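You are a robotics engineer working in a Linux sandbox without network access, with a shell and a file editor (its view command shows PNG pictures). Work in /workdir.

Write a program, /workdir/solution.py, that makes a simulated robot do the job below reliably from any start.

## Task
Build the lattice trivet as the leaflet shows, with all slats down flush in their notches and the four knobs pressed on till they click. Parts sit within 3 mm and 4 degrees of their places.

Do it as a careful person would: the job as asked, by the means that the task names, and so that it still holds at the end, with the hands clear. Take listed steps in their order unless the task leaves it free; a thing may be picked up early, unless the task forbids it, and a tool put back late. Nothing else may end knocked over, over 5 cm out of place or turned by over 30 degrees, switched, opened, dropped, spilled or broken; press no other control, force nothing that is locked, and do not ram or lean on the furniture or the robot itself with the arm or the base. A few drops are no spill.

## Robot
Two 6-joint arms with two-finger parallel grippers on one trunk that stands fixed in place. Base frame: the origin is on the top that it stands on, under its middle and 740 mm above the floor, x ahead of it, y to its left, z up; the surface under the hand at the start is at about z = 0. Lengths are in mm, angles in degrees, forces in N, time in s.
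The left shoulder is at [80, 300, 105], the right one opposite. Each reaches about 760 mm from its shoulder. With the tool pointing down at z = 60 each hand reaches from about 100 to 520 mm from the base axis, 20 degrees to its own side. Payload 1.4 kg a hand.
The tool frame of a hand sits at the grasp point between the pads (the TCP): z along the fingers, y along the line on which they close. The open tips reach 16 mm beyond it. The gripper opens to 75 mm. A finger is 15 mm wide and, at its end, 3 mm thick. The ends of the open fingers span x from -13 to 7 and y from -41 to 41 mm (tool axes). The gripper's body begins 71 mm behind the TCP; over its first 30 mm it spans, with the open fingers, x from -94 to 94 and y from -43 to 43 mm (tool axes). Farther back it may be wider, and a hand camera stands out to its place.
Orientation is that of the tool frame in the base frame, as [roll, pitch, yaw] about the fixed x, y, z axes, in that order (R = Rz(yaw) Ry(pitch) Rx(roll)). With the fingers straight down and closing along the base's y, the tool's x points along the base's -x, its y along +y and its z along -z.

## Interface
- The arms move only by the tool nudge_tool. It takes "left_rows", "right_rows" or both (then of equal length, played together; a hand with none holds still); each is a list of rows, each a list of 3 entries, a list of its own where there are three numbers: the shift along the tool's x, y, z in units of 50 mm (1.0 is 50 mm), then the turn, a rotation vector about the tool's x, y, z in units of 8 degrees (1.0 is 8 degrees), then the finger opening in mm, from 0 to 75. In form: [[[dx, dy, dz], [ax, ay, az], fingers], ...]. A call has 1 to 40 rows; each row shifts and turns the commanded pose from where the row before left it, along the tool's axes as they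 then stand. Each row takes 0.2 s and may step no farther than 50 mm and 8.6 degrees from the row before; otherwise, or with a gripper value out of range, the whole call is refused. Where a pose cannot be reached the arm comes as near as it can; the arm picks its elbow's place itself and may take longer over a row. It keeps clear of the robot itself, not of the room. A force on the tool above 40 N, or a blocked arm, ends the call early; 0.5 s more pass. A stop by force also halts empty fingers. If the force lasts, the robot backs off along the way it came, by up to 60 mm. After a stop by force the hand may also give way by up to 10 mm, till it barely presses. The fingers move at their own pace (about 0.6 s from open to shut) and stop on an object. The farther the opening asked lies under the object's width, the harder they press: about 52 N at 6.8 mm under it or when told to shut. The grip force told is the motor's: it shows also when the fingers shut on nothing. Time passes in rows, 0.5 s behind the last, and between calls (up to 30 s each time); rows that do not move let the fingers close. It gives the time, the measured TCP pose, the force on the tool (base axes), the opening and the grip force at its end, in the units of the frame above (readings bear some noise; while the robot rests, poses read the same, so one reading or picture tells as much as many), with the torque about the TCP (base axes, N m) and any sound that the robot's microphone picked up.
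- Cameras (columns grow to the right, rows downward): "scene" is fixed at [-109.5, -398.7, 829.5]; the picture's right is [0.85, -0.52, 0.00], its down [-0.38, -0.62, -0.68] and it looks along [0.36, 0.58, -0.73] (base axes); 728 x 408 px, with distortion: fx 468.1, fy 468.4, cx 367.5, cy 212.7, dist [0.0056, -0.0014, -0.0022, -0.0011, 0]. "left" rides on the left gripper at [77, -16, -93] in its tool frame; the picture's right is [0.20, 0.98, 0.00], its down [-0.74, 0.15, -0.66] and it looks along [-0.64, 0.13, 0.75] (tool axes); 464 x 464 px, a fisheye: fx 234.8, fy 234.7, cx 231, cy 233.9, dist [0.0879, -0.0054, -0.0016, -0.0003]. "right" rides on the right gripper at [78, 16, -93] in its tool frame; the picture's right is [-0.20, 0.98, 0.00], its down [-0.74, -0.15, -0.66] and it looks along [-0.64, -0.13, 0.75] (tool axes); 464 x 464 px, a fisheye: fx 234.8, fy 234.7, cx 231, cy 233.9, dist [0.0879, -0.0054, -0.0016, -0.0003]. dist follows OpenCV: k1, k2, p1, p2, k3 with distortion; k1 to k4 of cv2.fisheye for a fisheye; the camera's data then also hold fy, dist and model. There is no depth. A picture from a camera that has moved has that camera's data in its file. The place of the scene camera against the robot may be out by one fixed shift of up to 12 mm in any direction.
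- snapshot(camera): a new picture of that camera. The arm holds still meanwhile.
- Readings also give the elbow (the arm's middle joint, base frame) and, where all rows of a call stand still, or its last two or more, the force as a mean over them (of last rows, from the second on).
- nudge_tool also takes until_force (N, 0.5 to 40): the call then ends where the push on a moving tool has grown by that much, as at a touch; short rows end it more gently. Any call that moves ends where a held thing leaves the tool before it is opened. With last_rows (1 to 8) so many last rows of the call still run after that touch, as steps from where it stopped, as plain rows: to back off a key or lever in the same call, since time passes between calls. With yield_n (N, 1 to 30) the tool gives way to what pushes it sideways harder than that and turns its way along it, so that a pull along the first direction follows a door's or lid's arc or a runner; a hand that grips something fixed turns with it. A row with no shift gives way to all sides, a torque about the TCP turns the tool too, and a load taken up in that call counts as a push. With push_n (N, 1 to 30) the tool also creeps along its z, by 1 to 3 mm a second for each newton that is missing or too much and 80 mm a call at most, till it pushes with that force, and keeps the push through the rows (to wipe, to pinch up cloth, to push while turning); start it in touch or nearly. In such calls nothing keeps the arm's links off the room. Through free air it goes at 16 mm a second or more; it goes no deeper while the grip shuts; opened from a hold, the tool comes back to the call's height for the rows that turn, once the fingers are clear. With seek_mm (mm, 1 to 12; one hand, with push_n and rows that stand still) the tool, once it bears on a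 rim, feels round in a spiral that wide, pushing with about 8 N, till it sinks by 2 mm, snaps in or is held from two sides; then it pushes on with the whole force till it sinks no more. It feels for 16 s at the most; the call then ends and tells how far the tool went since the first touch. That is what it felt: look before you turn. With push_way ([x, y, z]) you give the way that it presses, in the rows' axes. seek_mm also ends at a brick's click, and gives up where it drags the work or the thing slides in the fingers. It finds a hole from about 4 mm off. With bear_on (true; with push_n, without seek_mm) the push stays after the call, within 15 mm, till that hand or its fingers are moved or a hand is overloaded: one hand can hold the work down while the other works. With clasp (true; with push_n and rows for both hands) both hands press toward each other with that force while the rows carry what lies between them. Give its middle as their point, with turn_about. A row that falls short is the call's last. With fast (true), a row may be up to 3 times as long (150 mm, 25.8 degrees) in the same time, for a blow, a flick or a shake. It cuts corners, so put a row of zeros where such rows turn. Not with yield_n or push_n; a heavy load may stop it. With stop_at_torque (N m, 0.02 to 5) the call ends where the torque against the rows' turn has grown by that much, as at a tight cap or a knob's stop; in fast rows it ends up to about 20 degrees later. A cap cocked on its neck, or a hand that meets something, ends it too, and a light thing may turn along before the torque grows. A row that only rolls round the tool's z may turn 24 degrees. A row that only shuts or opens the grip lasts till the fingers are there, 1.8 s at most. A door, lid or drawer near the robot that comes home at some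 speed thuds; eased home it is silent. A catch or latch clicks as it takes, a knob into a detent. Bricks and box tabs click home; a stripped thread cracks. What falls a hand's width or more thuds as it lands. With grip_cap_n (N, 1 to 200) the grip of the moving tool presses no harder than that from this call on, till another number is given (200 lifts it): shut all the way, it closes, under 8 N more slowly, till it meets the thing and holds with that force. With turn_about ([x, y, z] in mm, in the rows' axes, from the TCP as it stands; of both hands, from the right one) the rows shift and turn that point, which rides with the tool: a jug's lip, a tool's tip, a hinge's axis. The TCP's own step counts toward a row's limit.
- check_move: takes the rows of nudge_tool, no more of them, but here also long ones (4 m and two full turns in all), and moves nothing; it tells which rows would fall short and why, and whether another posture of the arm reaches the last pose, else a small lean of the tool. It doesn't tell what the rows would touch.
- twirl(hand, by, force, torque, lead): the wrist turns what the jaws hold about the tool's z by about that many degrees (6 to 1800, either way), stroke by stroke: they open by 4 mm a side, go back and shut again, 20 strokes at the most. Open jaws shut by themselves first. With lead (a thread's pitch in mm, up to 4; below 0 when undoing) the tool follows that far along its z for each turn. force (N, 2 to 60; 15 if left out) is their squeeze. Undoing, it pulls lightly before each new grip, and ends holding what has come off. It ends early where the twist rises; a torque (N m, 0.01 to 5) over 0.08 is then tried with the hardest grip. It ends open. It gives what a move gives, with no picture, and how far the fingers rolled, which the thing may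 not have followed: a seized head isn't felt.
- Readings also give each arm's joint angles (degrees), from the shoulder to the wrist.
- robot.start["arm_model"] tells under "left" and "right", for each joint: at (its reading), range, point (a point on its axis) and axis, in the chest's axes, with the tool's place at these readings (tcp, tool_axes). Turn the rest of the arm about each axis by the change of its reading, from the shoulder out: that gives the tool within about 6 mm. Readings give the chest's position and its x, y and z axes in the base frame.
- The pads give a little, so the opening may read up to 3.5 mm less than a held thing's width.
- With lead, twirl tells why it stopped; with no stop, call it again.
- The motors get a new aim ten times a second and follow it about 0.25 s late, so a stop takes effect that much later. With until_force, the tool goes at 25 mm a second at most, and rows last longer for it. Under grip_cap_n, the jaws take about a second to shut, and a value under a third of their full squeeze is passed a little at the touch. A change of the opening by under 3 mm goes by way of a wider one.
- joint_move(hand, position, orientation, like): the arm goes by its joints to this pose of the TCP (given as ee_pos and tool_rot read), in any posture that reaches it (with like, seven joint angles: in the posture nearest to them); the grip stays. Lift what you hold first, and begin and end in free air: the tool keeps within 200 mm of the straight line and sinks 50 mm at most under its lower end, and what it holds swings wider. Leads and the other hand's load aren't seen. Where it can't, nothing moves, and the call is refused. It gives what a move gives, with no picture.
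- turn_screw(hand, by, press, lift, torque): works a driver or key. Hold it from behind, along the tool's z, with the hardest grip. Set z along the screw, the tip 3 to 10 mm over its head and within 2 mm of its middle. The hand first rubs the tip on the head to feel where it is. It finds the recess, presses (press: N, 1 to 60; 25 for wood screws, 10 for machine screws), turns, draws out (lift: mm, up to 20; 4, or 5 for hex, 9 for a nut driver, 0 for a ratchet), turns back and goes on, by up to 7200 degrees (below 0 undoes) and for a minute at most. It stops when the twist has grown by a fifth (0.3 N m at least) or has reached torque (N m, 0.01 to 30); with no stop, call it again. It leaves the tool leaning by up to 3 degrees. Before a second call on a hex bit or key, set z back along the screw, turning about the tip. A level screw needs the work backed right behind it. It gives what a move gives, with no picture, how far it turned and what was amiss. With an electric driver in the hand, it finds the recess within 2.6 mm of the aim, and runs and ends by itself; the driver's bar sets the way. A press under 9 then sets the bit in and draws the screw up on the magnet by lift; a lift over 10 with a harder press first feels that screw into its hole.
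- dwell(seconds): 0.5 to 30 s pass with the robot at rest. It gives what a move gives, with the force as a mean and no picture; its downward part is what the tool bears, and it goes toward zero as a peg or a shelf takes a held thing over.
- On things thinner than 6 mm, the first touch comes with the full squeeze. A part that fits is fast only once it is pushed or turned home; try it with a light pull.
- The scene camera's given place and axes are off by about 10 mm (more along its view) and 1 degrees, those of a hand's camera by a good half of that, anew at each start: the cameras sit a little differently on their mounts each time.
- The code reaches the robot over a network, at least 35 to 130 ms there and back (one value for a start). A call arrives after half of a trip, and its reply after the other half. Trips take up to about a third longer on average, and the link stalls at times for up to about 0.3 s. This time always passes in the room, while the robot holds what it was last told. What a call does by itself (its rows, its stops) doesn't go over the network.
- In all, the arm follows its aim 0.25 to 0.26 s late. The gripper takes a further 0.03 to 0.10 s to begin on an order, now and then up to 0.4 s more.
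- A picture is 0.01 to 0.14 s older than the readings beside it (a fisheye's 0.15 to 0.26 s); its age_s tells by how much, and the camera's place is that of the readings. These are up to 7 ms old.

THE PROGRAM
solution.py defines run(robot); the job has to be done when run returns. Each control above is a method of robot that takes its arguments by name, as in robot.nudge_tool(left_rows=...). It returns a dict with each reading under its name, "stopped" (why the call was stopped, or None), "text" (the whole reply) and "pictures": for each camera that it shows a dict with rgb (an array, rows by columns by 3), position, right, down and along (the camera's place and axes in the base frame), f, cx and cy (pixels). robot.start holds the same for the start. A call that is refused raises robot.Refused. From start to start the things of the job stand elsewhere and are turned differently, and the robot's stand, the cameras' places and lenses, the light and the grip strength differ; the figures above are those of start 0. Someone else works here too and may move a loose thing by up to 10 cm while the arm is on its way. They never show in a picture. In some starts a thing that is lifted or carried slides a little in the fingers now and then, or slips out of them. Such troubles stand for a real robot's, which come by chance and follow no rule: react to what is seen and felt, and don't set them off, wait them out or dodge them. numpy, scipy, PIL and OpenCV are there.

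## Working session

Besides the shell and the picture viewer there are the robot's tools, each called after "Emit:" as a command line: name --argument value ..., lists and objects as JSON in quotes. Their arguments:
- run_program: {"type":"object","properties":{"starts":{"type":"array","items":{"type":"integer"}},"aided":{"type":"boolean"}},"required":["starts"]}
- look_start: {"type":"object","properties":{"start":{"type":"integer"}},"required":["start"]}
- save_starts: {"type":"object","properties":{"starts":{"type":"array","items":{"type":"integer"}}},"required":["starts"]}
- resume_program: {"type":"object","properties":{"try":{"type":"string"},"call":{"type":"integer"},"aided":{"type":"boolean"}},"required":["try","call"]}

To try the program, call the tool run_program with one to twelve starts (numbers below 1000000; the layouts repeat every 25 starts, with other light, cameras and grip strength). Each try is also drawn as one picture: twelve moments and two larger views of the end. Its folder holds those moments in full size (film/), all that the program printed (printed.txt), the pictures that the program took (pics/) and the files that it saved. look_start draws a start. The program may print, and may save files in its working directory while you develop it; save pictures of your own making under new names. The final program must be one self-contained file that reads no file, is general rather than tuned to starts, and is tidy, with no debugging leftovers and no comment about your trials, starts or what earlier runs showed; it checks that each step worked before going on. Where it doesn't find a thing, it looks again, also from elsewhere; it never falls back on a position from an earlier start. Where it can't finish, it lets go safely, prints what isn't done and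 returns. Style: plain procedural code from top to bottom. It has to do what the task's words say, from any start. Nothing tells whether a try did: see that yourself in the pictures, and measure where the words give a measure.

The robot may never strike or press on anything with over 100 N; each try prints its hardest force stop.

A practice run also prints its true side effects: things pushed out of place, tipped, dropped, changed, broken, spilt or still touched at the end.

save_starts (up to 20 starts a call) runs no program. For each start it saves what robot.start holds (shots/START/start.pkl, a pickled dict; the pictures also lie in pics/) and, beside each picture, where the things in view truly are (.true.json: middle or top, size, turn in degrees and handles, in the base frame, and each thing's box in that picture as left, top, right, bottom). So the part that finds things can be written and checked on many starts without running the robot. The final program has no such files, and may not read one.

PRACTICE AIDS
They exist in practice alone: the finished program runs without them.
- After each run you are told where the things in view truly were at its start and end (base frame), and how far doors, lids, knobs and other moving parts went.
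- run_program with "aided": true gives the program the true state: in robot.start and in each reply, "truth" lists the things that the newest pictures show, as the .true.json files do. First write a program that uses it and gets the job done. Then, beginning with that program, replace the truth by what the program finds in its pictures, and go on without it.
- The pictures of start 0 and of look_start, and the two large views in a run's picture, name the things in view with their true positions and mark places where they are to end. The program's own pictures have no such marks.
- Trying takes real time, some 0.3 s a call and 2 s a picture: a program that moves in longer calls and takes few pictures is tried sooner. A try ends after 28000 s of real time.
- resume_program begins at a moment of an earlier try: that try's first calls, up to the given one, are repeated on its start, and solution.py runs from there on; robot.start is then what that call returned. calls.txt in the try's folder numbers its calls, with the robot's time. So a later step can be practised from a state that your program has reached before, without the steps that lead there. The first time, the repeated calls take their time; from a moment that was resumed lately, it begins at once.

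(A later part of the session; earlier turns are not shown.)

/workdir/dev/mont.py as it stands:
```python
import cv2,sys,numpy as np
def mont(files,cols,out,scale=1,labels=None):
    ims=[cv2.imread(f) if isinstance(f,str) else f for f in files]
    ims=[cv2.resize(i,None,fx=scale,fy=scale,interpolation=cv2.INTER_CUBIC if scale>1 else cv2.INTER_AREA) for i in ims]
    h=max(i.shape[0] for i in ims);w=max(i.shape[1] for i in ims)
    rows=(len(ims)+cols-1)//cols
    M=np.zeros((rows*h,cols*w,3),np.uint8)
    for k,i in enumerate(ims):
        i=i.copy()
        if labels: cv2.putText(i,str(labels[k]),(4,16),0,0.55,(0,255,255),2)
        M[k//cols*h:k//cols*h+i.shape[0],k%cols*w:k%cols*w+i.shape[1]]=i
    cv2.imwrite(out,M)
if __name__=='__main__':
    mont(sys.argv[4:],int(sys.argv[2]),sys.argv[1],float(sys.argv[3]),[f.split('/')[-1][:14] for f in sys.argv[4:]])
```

View /workdir/dev/a.png

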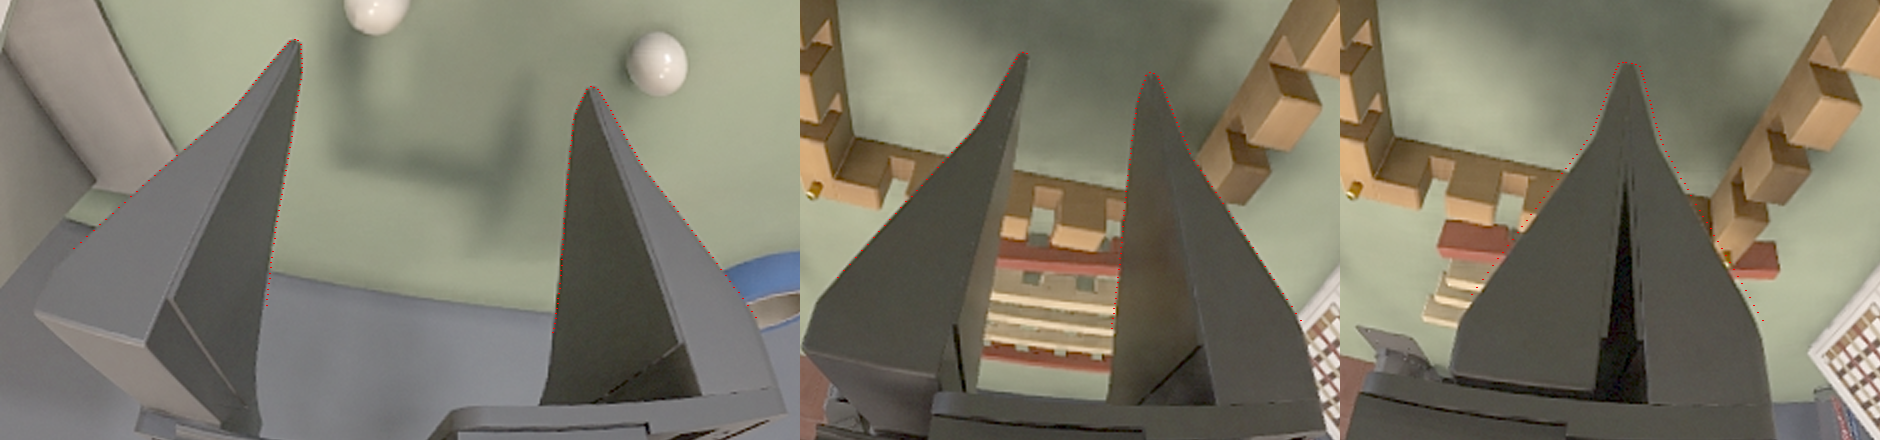

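```bash
cd /workdir; ls; ls dev runs; cat dev/v0.py
```

```text
dev
pics
runs
shots
solution.py
start0
dev:
X0.pkl
a.png
b.png
base0.py
base1.py
fit0.pkl
lay.py
mont.py
t1.py
t2.py
t3.py
t4.py
t5.py
t6.py
v0.py

runs:
002_start1
004_start0
005_start0
006_start0
007_start0
008_start0
008_start22
008_start5
import numpy as np, cv2, pickle
from scipy.spatial.transform import Rotation as Rot
from scipy.ndimage import map_coordinates
from scipy.optimize import least_squares
np.set_printoptions(precision=2, suppress=True, linewidth=200)
def T_of(R,p):
    T=np.eye(4);T[:3,:3]=R;T[:3,3]=p;return T
def inv(T): return T_of(T[:3,:3].T,-T[:3,:3].T@T[:3,3])
def ap(T,P): return np.asarray(P,float)@T[:3,:3].T+T[:3,3]
def expT(v): return T_of(Rot.from_rotvec(np.radians(v[3:6])).as_matrix(),v[:3])
def logT(T): return np.r_[T[:3,3],np.degrees(Rot.from_matrix(T[:3,:3]).as_rotvec())]
def flat(x,y,yaw,z=0): return expT(np.array([x,y,z,0,0,yaw],float))
def camT(pic):
    R=np.array([pic['right'],pic['down'],pic['along']]).T
    return T_of(Rot.from_matrix(R).as_matrix(),pic['position'])
def project(pic,P):
    d=pic['dist']
    if pic['model']=='fisheye':
        r=np.hypot(P[...,0],P[...,1])+1e-9; t=np.arctan2(r,P[...,2]); t=np.minimum(t,1.5); t2=t*t
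        s=t*(1+t2*(d[0]+t2*(d[1]+t2*(d[2]+t2*d[3]))))/r
        x,y=P[...,0]*s,P[...,1]*s
    else:
        z=np.maximum(P[...,2],1); a,b=P[...,0]/z,P[...,1]/z; r2=np.minimum(a*a+b*b,2)
        k=1+r2*(d[0]+r2*(d[1]+r2*d[4]))
        x=a*k+2*d[2]*a*b+d[3]*(r2+2*a*a); y=b*k+d[2]*(r2+2*b*b)+2*d[3]*a*b
    return np.stack([pic['cx']+pic['f']*x,pic['cy']+pic['fy']*y],-1)
def bar(L,w,H,notches,nw,floor,ch,nseg=None):
    """along x, notches open upward. returns segments, boxes, kinds"""
    prof=[(-L/2,0),(-L/2,H)]; boxes=[[-L/2,-w/2,0,L/2,w/2,floor]]; x0=-L/2
    for c in notches:
        prof+=[(c-nw/2-ch,H),(c-nw/2,H-ch),(c-nw/2,floor),(c+nw/2,floor),(c+nw/2,H-ch),(c+nw/2+ch,H)]
        boxes+=[[x0,-w/2,0,c-nw/2,w/2,H-ch],[x0+(ch if x0>-L/2 else 0),-w/2,0,c-nw/2-ch,w/2,H]]; x0=c+nw/2
    boxes+=[[x0,-w/2,0,L/2,w/2,H-ch],[x0+ch,-w/2,0,L/2,w/2,H]]
    prof+=[(L/2,H),(L/2,0)]
    segs=[]
    for i,(x,z) in enumerate(prof):
        x2,z2=prof[(i+1)%len(prof)]
        segs.append([[x,-w/2,z],[x,w/2,z]])
        for y in(-w/2,w/2): segs.append([[x,y,z],[x2,y,z2]])
    return np.array(segs,float),np.array(boxes,float)
def place(part,T):
    s,b=part; c=ap(T,b.reshape(-1,2,3)); return ap(T,s),np.hstack([c.min(1),c.max(1)])
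def join(ps): return np.vstack([p[0] for p in ps]),np.vstack([p[1] for p in ps])
def frame_model(g):
    ps=[]
    for s in(-1,1):
        ps.append(place(bar(g['L'],g['w'],g['H'],g['px']*np.arange(-2,3),g['nw'],g['fl'],g['ch']),flat(0,s*(g['W']-g['w'])/2,0)))
        ps.append(place(bar(g['W']-2*g['w'],g['w'],g['H'],g['py']*np.arange(-1.5,2),g['nw'],g['fl'],g['ch']),flat(s*(g['L']-g['w'])/2,0,90)))
    return join(ps)
def hidden(P,eye,boxes,eps=0.15):
    d=eye-P; d=np.where(abs(d)<1e-9,1e-9,d)
    a=(boxes[None,:,:3]+eps-P[:,None])/d[:,None]; b=(boxes[None,:,3:]-eps-P[:,None])/d[:,None]
    t0=np.minimum(a,b).max(2); t1=np.maximum(a,b).min(2)
    return ((t1>t0)&(t1>0)&(t0<1)).any(1)
def sample(segs,step=2.5,margin=1.0):
    idx=[];ts=[]
    for i,(a,b) in enumerate(segs):
        l=np.linalg.norm(b-a)
        if l<2*margin+1: continue
        n=max(1,int((l-2*margin)/step)+1)
        t=(margin+(np.arange(n)+.5)/n*(l-2*margin))/l
        idx+=[i]*n; ts+=list(t)
    return np.array(idx),np.array(ts)
def pts(segs,idx,ts):
    a=segs[idx,0];b=segs[idx,1];d=b-a
    return a+d*ts[:,None],d/np.linalg.norm(d,axis=1)[:,None]
def draw(pic,uv,scale=2,col=(0,255,255),im=None):
    if im is None: im=cv2.resize(pic['rgb'][...,::-1].copy(),None,fx=scale,fy=scale,interpolation=cv2.INTER_CUBIC)
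    for u,v in uv:
        x,y=int(round((u+.5)*scale-.5)),int(round((v+.5)*scale-.5))
        if 0<=x<im.shape[1] and 0<=y<im.shape[0]: im[y,x]=col; im[y,min(x+1,im.shape[1]-1)]=col
    return im
G0=dict(L=250,W=200,w=16,H=26,px=36,py=36,nw=13.5,fl=6,ch=1.5)
def look_up(m,uv):
    return cv2.remap(m,uv[...,0].astype(np.float32),uv[...,1].astype(np.float32),cv2.INTER_LINEAR,borderValue=0)
def cem(score,sig,n=400,it=12,seed=0):
    rng=np.random.default_rng(seed); mu=np.zeros(len(sig)); C=np.diag(np.array(sig,float)**2)
    for i in range(it):
        X=rng.multivariate_normal(mu,C,n); s=score(X,i); e=X[np.argsort(-s)[:n//10]]
        C=0.7*np.cov((e-mu).T,bias=True)+0.7*np.outer(e.mean(0)-mu,e.mean(0)-mu)+0.3*C; mu=e.mean(0)
    return mu
def edges_near(img,uv,nrm,rad):
    s=np.arange(-rad-1,rad+1.01,0.5)
    q=uv[:,None]+nrm[:,None]*s[None,:,None]
    pr=look_up(img,q)
    g=np.linalg.norm(pr[:,2:]-pr[:,:-2],axis=2); s=s[1:-1]
    w=g*np.exp(-0.5*(s/(0.7*rad))**2)
    pk=np.zeros_like(g,bool); pk[:,1:-1]=(g[:,1:-1]>=g[:,2:])&(g[:,1:-1]>=g[:,:-2])
    k=np.clip(np.argmax(w*pk,1),1,len(s)-2); i=np.arange(len(k))
    a,b,c=g[i,k-1],g[i,k],g[i,k+1]
    return s[k]+0.5*np.clip(0.5*(a-c)/(a-2*b+c-1e-9),-1,1), b*pk[i,k]
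def normals(pic,T,P,D):
    uv=project(pic,ap(T,P)); t=project(pic,ap(T,P+D*0.5))-uv; l=np.linalg.norm(t,axis=1)+1e-9
    return uv,np.c_[-t[:,1],t[:,0]]/l[:,None],l*2
import json,glob
def load_pic(f):
    d=json.load(open(f.replace('.png','.json'))); d={k:(np.array(v) if isinstance(v,list) else v) for k,v in d.items()}
    d['rgb']=cv2.imread(f)[...,::-1].copy(); return d
def Tpose(r,h='left'): return T_of(Rot.from_euler('xyz',r[h+'_tool_rot'],degrees=True).as_matrix(),r[h+'_ee_pos'])
G1=dict(L=250,W=200,w=18,H=28,px=38,py=36,nw=12.8,fl=8,ch=0.01)
def refine(pic,T,P,D,boxes,valid,rads=(5,3,2,1.5,1.5)):
    img=cv2.GaussianBlur(pic['rgb'].astype(np.float32),(0,0),0.6)
    for rad in rads:
        v=~hidden(P,inv(T)[:3,3],boxes); uv,n,l=normals(pic,T,P,D)
        v&=(look_up(valid,uv[None])[0]>.99)&(l>.4); v=np.where(v)[0]
        s,st=edges_near(img,uv[v],n[v],rad); ok=st>8; v=v[ok]; q=uv[v]+n[v]*s[ok,None]; w=np.minimum(st[ok]/30,1)
        f=lambda x:((project(pic,ap(expT(x)@T,P[v]))-q)*n[v]).sum(1)*w
        T=expT(least_squares(f,np.zeros(6),loss='cauchy',f_scale=rad/5,max_nfev=6).x)@T
    return T,np.median(abs(f(np.zeros(6)))),len(v)
def rays(pic,uv):
    uv=np.asarray(uv,float); x=(uv[...,0]-pic['cx'])/pic['f']; y=(uv[...,1]-pic['cy'])/pic['fy']; d=pic['dist']
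    if pic['model']=='fisheye':
        r=np.hypot(x,y)+1e-9; t=r.copy()
        for i in range(8): t2=t*t; t=r/(1+t2*(d[0]+t2*(d[1]+t2*(d[2]+t2*d[3]))))
        return np.stack([x/r*np.sin(t),y/r*np.sin(t),np.cos(t)],-1)
    v=np.stack([x,y,x*0+1],-1); return v/np.linalg.norm(v,axis=-1,keepdims=True)
```

```bash
cd /workdir; cat dev/base1.py; cat solution.py | tail -120; cat dev/t2.py; cat dev/t6.py
```

```text
import numpy as np, pickle, time, os, cv2
from scipy.spatial.transform import Rotation as Rot
np.set_printoptions(precision=2, suppress=True, linewidth=200)
LOG=[]
def T_of(R,p):
    T=np.eye(4);T[:3,:3]=R;T[:3,3]=p;return T
def inv(T): return T_of(T[:3,:3].T,-T[:3,:3].T@T[:3,3])
def rot(v): return cv2.Rodrigues(np.radians(np.array(v,float)))[0]
def rotvec(R): return np.degrees(Rot.from_matrix(R).as_rotvec())
def Tpose(r,h='left'): return T_of(Rot.from_euler('xyz',r[h+'_tool_rot'],degrees=True).as_matrix(),r[h+'_ee_pos'])
def down(p,yaw,pitch=0): return T_of(rot([0,0,yaw])@np.diag([-1.,1,-1])@rot([0,pitch,0]),p)
J6=[0,1,3,4,5,6]
def make_arm(s,h):
    m=s['arm_model'][h]; c=np.array(s['chest position'])
    ax=np.array(m['axis'])[J6]; ax/=np.linalg.norm(ax,axis=1)[:,None]
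    return dict(at=np.array(m['at'])[J6],pt=np.array(m['point'])[J6]+c,ax=ax,rng=np.array(m['range'])[J6],T0=T_of(Rot.from_matrix(np.array(m['tool_axes']).T).as_matrix(),np.array(m['tcp'])+c))
def fk(a,q):
    M=np.eye(4); W=[];P=[]
    for i in range(6):
        W.append(M[:3,:3]@a['ax'][i]); P.append(M[:3,:3]@a['pt'][i]+M[:3,3])
        R=rot(a['ax'][i]*(q[i]-a['at'][i])); M=M@T_of(R,a['pt'][i]-R@a['pt'][i])
    T=M@a['T0']; W=np.array(W)
    return T,np.vstack([np.cross(W,T[:3,3]-np.array(P)).T*np.pi/180,W.T])
def diff(A,B): return np.r_[A[:3,3]-B[:3,3],rotvec(A[:3,:3]@B[:3,:3].T)]
def ik(a,T,q):
    q=np.array(q,float)
    for i in range(40):
        F,J=fk(a,q); e=diff(T,F)
        if abs(e).max()<1e-3: break
        d=np.linalg.solve(J.T@J+1e-4*np.eye(6),J.T@e); q+=d*min(1,20/abs(d).max())
    return q
def row(A,B,g):
    D=inv(A)@B
    return [(D[:3,3]/50).tolist(),(rotvec(D[:3,:3])/8).tolist(),float(g)]
def line(A,B,step=40,astep=8,nmin=1):
    d=diff(B,A); n=max(nmin,int(np.ceil(np.linalg.norm(d[:3])/step)),int(np.ceil(np.linalg.norm(d[3:])/astep)))
    return [T_of(rot(d[3:]*k/n)@A[:3,:3],A[:3,3]+d[:3]*k/n) for k in range(1,n+1)]
def save(): pickle.dump(LOG,open('log.pkl','wb'))
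import numpy as np, pickle, time, os, cv2
from scipy.spatial.transform import Rotation as Rot
np.set_printoptions(precision=2, suppress=True, linewidth=200)
LOG=[]
def T_of(R,p):
    T=np.eye(4);T[:3,:3]=R;T[:3,3]=p;return T
def inv(T): return T_of(T[:3,:3].T,-T[:3,:3].T@T[:3,3])
def rot(v): return cv2.Rodrigues(np.radians(np.array(v,float)))[0]
def rotvec(R): return np.degrees(Rot.from_matrix(R).as_rotvec())
def Tpose(r,h='left'): return T_of(Rot.from_euler('xyz',r[h+'_tool_rot'],degrees=True).as_matrix(),r[h+'_ee_pos'])
def down(p,yaw,pitch=0): return T_of(rot([0,0,yaw])@np.diag([-1.,1,-1])@rot([0,pitch,0]),p)
J6=[0,1,3,4,5,6]
def make_arm(s,h):
    m=s['arm_model'][h]; c=np.array(s['chest position'])
    ax=np.array(m['axis'])[J6]; ax/=np.linalg.norm(ax,axis=1)[:,None]
    return dict(at=np.array(m['at'])[J6],pt=np.array(m['point'])[J6]+c,ax=ax,rng=np.array(m['range'])[J6],T0=T_of(Rot.from_matrix(np.array(m['tool_axes']).T).as_matrix(),np.array(m['tcp'])+c))
def fk(a,q):
    M=np.eye(4); W=[];P=[]
    for i in range(6):
        W.append(M[:3,:3]@a['ax'][i]); P.append(M[:3,:3]@a['pt'][i]+M[:3,3])
        R=rot(a['ax'][i]*(q[i]-a['at'][i])); M=M@T_of(R,a['pt'][i]-R@a['pt'][i])
    T=M@a['T0']; W=np.array(W)
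    return T,np.vstack([np.cross(W,T[:3,3]-np.array(P)).T*np.pi/180,W.T])
def diff(A,B): return np.r_[A[:3,3]-B[:3,3],rotvec(A[:3,:3]@B[:3,:3].T)]
def ik(a,T,q):
    q=np.array(q,float)
    for i in range(40):
        F,J=fk(a,q); e=diff(T,F)
        if abs(e).max()<1e-3: break
        d=np.linalg.solve(J.T@J+1e-4*np.eye(6),J.T@e); q+=d*min(1,20/abs(d).max())
    return q
def row(A,B,g):
    D=inv(A)@B
    return [(D[:3,3]/50).tolist(),(rotvec(D[:3,:3])/8).tolist(),float(g)]
def line(A,B,step=40,astep=8,nmin=1):
    d=diff(B,A); n=max(nmin,int(np.ceil(np.linalg.norm(d[:3])/step)),int(np.ceil(np.linalg.norm(d[3:])/astep)))
    return [T_of(rot(d[3:]*k/n)@A[:3,:3],A[:3,3]+d[:3]*k/n) for k in range(1,n+1)]
def save(): pickle.dump(LOG,open('log.pkl','wb'))
def run(robot):
  try: main(robot)
  finally: save()
def main(robot):
    r=robot.start; LOG.append(('start',r)); A={h:make_arm(r,h) for h in('left','right')}
    C={h:Tpose(r,h) for h in A}; G={h:75 for h in A}
    def play(h,Ts):
        for k in range(0,len(Ts),38):
            rows=[]
            for T in Ts[k:k+38]: rows.append(row(C[h],T,G[h])); C[h]=T
            r=robot.nudge_tool(**{h+'_rows':rows})
        r['cmd']=C[h].copy(); LOG.append(('m',r)); return r
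    def go(h,T,pic=None):
        r=play(h,line(C[h],T)+[T]*5)
        if pic: s=robot.snapshot(camera=pic); s['read']=r; LOG.append(('s',s))
    F=[t for t in r['truth'] if t['name']=='trivet frame'][0]; c=np.array(F['centre'],float)
    go('left',down([280,330,140],0))
    if c[0]==246:
        go('right',down([300,-130,150],90))
        for yaw,g in[(0,75),(-90,75),(-90,12),(-170,30)]:
            G['left']=g; go('left',down([300,80,80],yaw),'right')
        go('right',down([300,-250,150],0)); G['left']=75
        go('left',down([300,200,130],-60))
    base=np.array([60,300.])
    rng=np.random.default_rng(1)
    for k in range(22):
        while 1:
            yaw=rng.uniform(-110,110); pitch=rng.choice([0,0,0,-20]); z=rng.uniform(70,130)
            p=c[:2]+rng.uniform(-1,1,2)*[70,110]+50*np.array([np.cos(np.radians(yaw)),np.sin(np.radians(yaw))])
            d=p-base; az=np.degrees(np.arctan2(d[1],d[0]))
            if 200<np.hypot(*d)<380 and abs(yaw-az)<105 and (p[0]<370): break
        mid=down([300,270,130],yaw/2); go('left',mid) if 0 else None
        q0=ik(A['left'],C['left'],A['left']['at']*0+np.array(LOG[-1][1].get('read',LOG[-1][1])['left_joint angles'])[J6])
        T=down([*p,z],yaw,pitch); q1=ik(A['left'],T,np.array([-az,5,110,65,90,yaw-az]))
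        n=int(max(abs(q1-q0))/5)+1
        play('left',[fk(A['left'],q0+(q1-q0)*i/n)[0] for i in range(1,n+1)])
        go('left',T,'left')
import sys; sys.path.insert(0,'dev')
from v0 import *; from mont import mont
L=pickle.load(open('runs/004_start0/log.pkl','rb'))
pics=[r['pictures']['left'] for t,r in L if t=='s']
stack=np.array([p['rgb'] for p in pics]).astype(np.float32)
fm=(stack.max(3).max(0)<95)|(stack.std(0).max(2)<9); fm=cv2.dilate(fm.astype(np.uint8),np.ones((7,7)))>0
valid=(~fm).astype(np.float32)
G0.update(px=38,py=38)
segs,boxes=frame_model(G0); idx,ts=sample(segs,2); P,D=pts(segs,idx,ts)
g=np.mgrid[-135:136:3.,-110:111:3.].reshape(2,-1).T
top=np.c_[g,np.full(len(g),25.5)]
ins=((top[:,None]>boxes[None,:,:3])&(top[:,None]<boxes[None,:,3:])).all(2).any(1)
use=[0,1,2,3,4,5,6,7,8]
Ts=[]
for k in use:
    pic=pics[k]; T0=inv(camT(pic))@flat(246,233,-95)
    f=pic['rgb'].astype(np.float32)+4; r=np.log(f[...,0]/f[...,1])
    m=(((r>0.2)&(r<0.65)).astype(np.float32)*2-1)*valid
    eye=inv(T0)[:3,3]
    ring=(abs(g[:,0])>95)|(abs(g[:,1])>70)
    out=ring&~ins&~hidden(top,top+(top-eye)*.5,boxes) if False else None
    d=top-eye; gp=top+d*(-25.5/d[:,2:]); out=ring&~hidden(gp,eye,boxes)
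    Q=np.vstack([top[ins],top[out]])[::2]; w=np.r_[np.ones(ins.sum()),-np.ones(out.sum())*.5][::2]
    Qc=ap(T0,Q); ms=[cv2.GaussianBlur(m,(0,0),s) for s in (5,3,1.5)]
    def score(X,i):
        R=Rot.from_rotvec(np.radians(X[:,3:])).as_matrix()
        uv=project(pic,np.einsum('nij,kj->nki',R,Qc)+X[:,None,:3])
        return look_up(ms[min(2,i//5)],uv)@w
    T=expT(cem(score,[8,8,8,3,3,3],it=16))@T0; Ts.append(T)
names=['w','H','px','py','nw','fl','ch']; g=dict(G0)
imgs=[cv2.GaussianBlur(pics[k]['rgb'].astype(np.float32),(0,0),0.6) for k in use]
for it,rad in enumerate([6,5,4,3,3,2,2,2,1.5,1.5]):
    segs,boxes=frame_model(g); P,D=pts(segs,idx,ts); obs=[]
    for j,k in enumerate(use):
        T=Ts[j]; v=~hidden(P,inv(T)[:3,3],boxes); uv,n,l=normals(pics[k],T,P,D)
        v&=(look_up(valid,uv[None])[0]>.99)&(l>.4)
        v=np.where(v)[0]; s,st=edges_near(imgs[j],uv[v],n[v],rad); ok=st>8
        obs.append((v[ok],uv[v][ok]+n[v][ok]*s[ok,None],n[v][ok],np.minimum(st[ok]/30,1)))
    def res(x):
        gg=dict(g); gg.update(zip(names,x[:len(names)])); P,_=pts(frame_model(gg)[0],idx,ts); o=[]
        for j,k in enumerate(use):
            v,q,n,w=obs[j]; T=expT(x[len(names)+6*j:][:6])@Ts[j]
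            o.append(((project(pics[k],ap(T,P[v]))-q)*n).sum(1)*w)
        return np.concatenate(o)
    x=least_squares(res,np.r_[[g[n] for n in names],np.zeros(6*len(use))],loss='cauchy',f_scale=rad/5,max_nfev=8).x
    g.update(zip(names,x[:len(names)])); Ts=[expT(x[len(names)+6*j:][:6])@Ts[j] for j in range(len(use))]
    print({k:round(float(v),2) for k,v in g.items()},np.median(abs(res(x))))
ims=[]
segs,boxes=frame_model(g); P,D=pts(segs,idx,ts)
for j,k in enumerate(use):
    T=Ts[j]; v=~hidden(P,inv(T)[:3,3],boxes)
    print(logT(inv(camT(pics[k]))@flat(246,233,-95)@inv(T)))
    if k in(2,5,7,8): ims.append(draw(pics[k],project(pics[k],ap(T,P[v]))))
mont(ims,2,'dev/a.png')
pickle.dump((use,Ts,g),open('dev/fit0.pkl','wb'))
import sys; sys.path.insert(0,'dev')
from v0 import *; from mont import mont
fs=sorted(glob.glob('runs/005_start0/pics/*left.png'))[-7:-1]
pics=[load_pic(f) for f in fs]+[load_pic('runs/004_start0/pics/%s_left.png'%k) for k in('028','033','002')]
gs=[75,50,30,20,12,0,75,75,75]
s=pickle.load(open('shots/0/start.pkl','rb')); X0=inv(Tpose(s))@camT(s['pictures']['left'])
C=np.array([75.8,-10.3,-81])
def P3(phi,ta,tb,ga,gb,s):
    rho=abs((ga-gb)/2/(ta-tb)); y=ta*rho+C[1]
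    return np.array([C[0]-rho*np.sin(np.radians(phi)),y*s-ga/2,C[2]+rho*np.cos(np.radians(phi))])
# (phi, t at g=75, t at g=12)
LO=[(36,-.262,.012),(40,-.302,-.008),(45,-.358,-.034),(53,-.482,-.118),(68,-.684,-.262)]
RO=[(36,.446,.172),(40,.506,.212),(45,.584,.26),(53,.744,.372),(68,.97,.54)]
for l,r in zip(LO,RO): print(P3(l[0],l[1],l[2],75,12,-1),P3(r[0],r[1],r[2],75,12,1))
for ph,a,b,c,d in[(38,-.224,.040,.392,.132),(45,-.222,.038,.388,.136),(53,-.222,.032,.396,.138),(65,-.22,.026,.39,.146)]: print(P3(ph,a,b,75,12,-1),P3(ph,c,d,75,12,1))
zs=[16,8,-4,-12,-25,-50]; zf=[16,8,-5,-20,-32]
def model(x,g):
    out=[]
    for s in(-1,1):
        o=np.array([[7+x[17]*(16-z),s*(g/2+y),z] for y,z in zip(x[:6],zs)]); f=np.array([[a,s*g/2,z] for a,z in zip(x[6:11],zf)])
        out+=[[o[i],o[i+1]] for i in range(5)]+[[o[0],[7,s*g/2,16]]]
        if g>=30 and not(g<40 and s<0): out+=[[f[i],f[i+1]] for i in range(4)]+[[f[0],[7,s*g/2,16]]]
    return np.array(out,float)
x=np.r_[2,3,4.3,6.8,10.5,17, 2,-6,-17,-30,-42, *C,0,0,0,0]
def cam(x): return inv(T_of(Rot.from_rotvec(np.radians(x[14:17])).as_matrix()@X0[:3,:3],x[11:14]))
imgs=[cv2.GaussianBlur(np.sqrt(p['rgb'].astype(np.float32))*16,(0,0),0.6) for p in pics]
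for rad in[8,6,4,3,2,2,2]:
    obs=[]
    for pic,g,img in zip(pics,gs,imgs):
        sg=model(x,g); idx,ts=sample(sg,1,.3); P,D=pts(sg,idx,ts); uv,n,l=normals(pic,cam(x),P,D)
        s,st=edges_near(img,uv,n,rad); ok=st>12
        obs.append((idx[ok],ts[ok],(uv+n*s[:,None])[ok],n[ok]))
    def res(x): return np.concatenate([((project(pic,ap(cam(x),pts(model(x,g),o[0],o[1])[0]))-o[2])*o[3]).sum(1) for pic,g,o in zip(pics,gs,obs)])
    fr=[i for i in range(18) if i!=15]
    def full(z): y=x.copy(); y[fr]=z; return y
    x=full(least_squares(lambda z:res(full(z)),x[fr],loss='cauchy',f_scale=rad/5,max_nfev=20).x)
print(x,np.median(abs(res(x))))
ims=[]
for k in(6,2,5):
    sg=model(x,gs[k]); idx,ts=sample(sg,1.5,.3); P,D=pts(sg,idx,ts); p=dict(pics[k]); p['rgb']=(255*(p['rgb']/255.)**.5).astype(np.uint8)
    ims.append(draw(p,project(p,ap(cam(x),P)),2,(0,0,255))[360:800,(0 if k==6 else 160):(800 if k==6 else 700)])
cv2.imwrite('dev/a.png',np.hstack(ims))
print(logT(inv(cam(x))),logT(X0)); pickle.dump(inv(cam(x)),open('dev/X0.pkl','wb'))
```

View /workdir/start0/pics/000_scene.png

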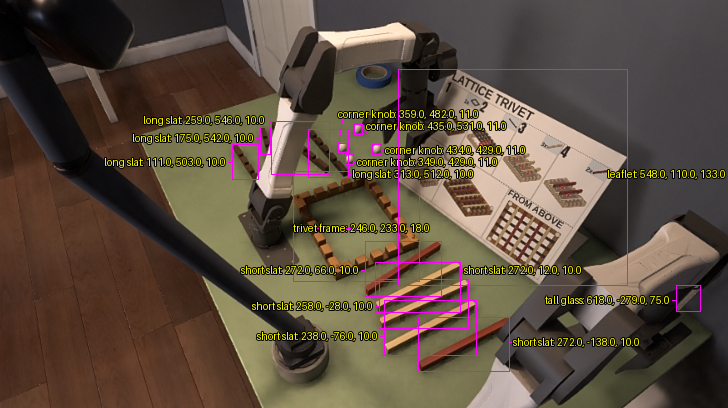

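```bash
cd /workdir; python3 - <<'E'
import sys; sys.path.insert(0,'dev')
from mont import mont
mont(['shots/%d/pics/000_scene.png'%k for k in range(0,12)],3,'dev/a.png',0.9,[str(k) for k in range(12)])
E
ls shots/0 shots/0/pics; cat shots/0/pics/*scene.true.json | head -c 3000; ls runs/008_start0 runs/008_start0/pics | head -60; cat dev/lay.py
```

```text
shots/0:
pics
start.pkl

shots/0/pics:
000_left.json
000_left.png
000_left.true.json
000_right.json
000_right.png
000_right.true.json
000_scene.json
000_scene.png
000_scene.true.json
{"time_s": 0.0, "things": [{"name": "trivet frame", "centre": [246.0, 233.0, 18.0], "size": [250.0, 200.0, 36.0], "yaw": -95.0, "tilt": 0, "foot_top_z": [0.0, 36.0], "box": [293, 171, 419, 281]}, {"name": "long slat", "centre": [111.0, 503.0, 10.0], "size": [250.0, 12.0, 20.0], "yaw": -90.0, "tilt": 0, "foot_top_z": [0.0, 20.0], "box": [232, 144, 258, 179]}, {"name": "long slat", "centre": [175.0, 542.0, 10.0], "size": [250.0, 12.0, 20.0], "yaw": -104.0, "tilt": 0, "foot_top_z": [0.0, 20.0], "box": [260, 127, 270, 154]}, {"name": "long slat", "centre": [259.0, 546.0, 10.0], "size": [250.0, 12.0, 20.0], "yaw": -80.0, "tilt": 0, "foot_top_z": [0.0, 20.0], "box": [271, 121, 329, 174]}, {"name": "long slat", "centre": [313.0, 512.0, 10.0], "size": [250.0, 12.0, 20.0], "yaw": -90.0, "tilt": 0, "foot_top_z": [0.0, 20.0], "box": [308, 129, 348, 177]}, {"name": "short slat", "centre": [238.0, -76.0, 10.0], "size": [200.0, 12.0, 20.0], "yaw": -3.0, "tilt": 0, "foot_top_z": [0.0, 20.0], "box": [384, 300, 476, 355]}, {"name": "short slat", "centre": [272.0, 66.0, 10.0], "size": [200.0, 12.0, 20.0], "yaw": 6.0, "tilt": 0, "foot_top_z": [0.0, 20.0], "box": [365, 241, 441, 296]}, {"name": "short slat", "centre": [272.0, 12.0, 10.0], "size": [200.0, 12.0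, 20.0], "yaw": -1.0, "tilt": 0, "foot_top_z": [0.0, 20.0], "box": [375, 262, 460, 312]}, {"name": "short slat", "centre": [272.0, -138.0, 10.0], "size": [200.0, 12.0, 20.0], "yaw": -4.0, "tilt": 0, "foot_top_z": [0.0, 20.0], "box": [418, 317, 509, 371]}, {"name": "short slat", "centre": [258.0, -28.0, 10.0], "size": [200.0, 12.0, 20.0], "yaw": -5.0, "tilt": 0, "foot_top_z": [0.0, 20.0], "box": [379, 279, 468, 328]}, {"name": "corner knob", "centre": [435.0, 531.0, 11.0], "size": [22.0, 21.0, 22.0], "yaw": 125.0, "tilt": 0, "foot_top_z": [0.0, 22.0], "box": [354, 124, 362, 134]}, {"name": "corner knob", "centre": [434.0, 429.0, 11.0], "size": [22.0, 21.0, 22.0], "yaw": 57.0, "tilt": 0, "foot_top_z": [0.0, 22.0], "box": [372, 144, 381, 154]}, {"name": "corner knob", "centre": [359.0, 482.0, 11.0], "size": [22.0, 21.0, 22.0], "yaw": 67.0, "tilt": 0, "foot_top_z": [0.0, 22.0], "box": [338, 143, 347, 152]}, {"name": "corner knob", "centre": [349.0, 429.0, 11.0], "size": [22.0, 21.0, 22.0], "yaw": 111.0, "tilt": 0, "foot_top_z": [0.0, 22.0], "box": [345, 154, 353, 164]}, {"name": "tall glass", "centre": [618.0, -279.0, 75.0], "size": [64.0, 62.0, 150.0], "yaw": -70.0, "tilt": 0, "foot_top_z": [0.0, 150.0], "box": [676, 285, 700, 311]}, {"name": "leaflet", "centre": [548.0, 110.0, 133.0], "size": [420.0, 193.0, 265.0], "yaw": -80.0, "tilt": 0, "foot_top_z": [0.0, 265.0], "box": [398, 69, 627, 285]}]}runs/008_start0:
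calls.txt
film
film.png
log.pkl
pics
printed.txt
solution.py

runs/008_start0/pics:
000_left.json
000_left.png
000_right.json
000_right.png
000_scene.json
000_scene.png
005_right.json
005_right.png
008_right.json
008_right.png
010_right.json
010_right.png
012_right.json
012_right.png
019_left.json
019_left.png
023_left.json
023_left.png
026_left.json
026_left.png
030_left.json
030_left.png
033_left.json
033_left.png
037_left.json
037_left.png
041_left.json
041_left.png
045_left.json
045_left.png
049_left.json
049_left.png
052_left.json
052_left.png
056_left.json
056_left.png
059_left.json
059_left.png
063_left.json
063_left.png
067_left.json
067_left.png
071_left.json
071_left.png
import json,pickle,numpy as np
for i in range(40):
    th={}
    for c in ['scene','left','right']:
        for t in json.load(open(f'shots/{i}/pics/000_{c}.true.json'))['things']:
            th[(t['name'],tuple(t['centre']))]=t
    s=pickle.load(open(f'shots/{i}/start.pkl','rb'))
    if i<25:
      print(i,'L',s['left_ee_pos'],'R',s['right_ee_pos'],'cam',s['pictures']['scene']['position'])
      for n in ['trivet frame','long slat','short slat','corner knob','leaflet','tall glass']:
        print('   ',n[:5],' '.join('(%d,%d,%d)'%(t['centre'][0],t['centre'][1],t['yaw']) for k,t in th.items() if k[0]==n),end=' ' if n in('trivet frame','corner knob','leaflet') else '\n')
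```

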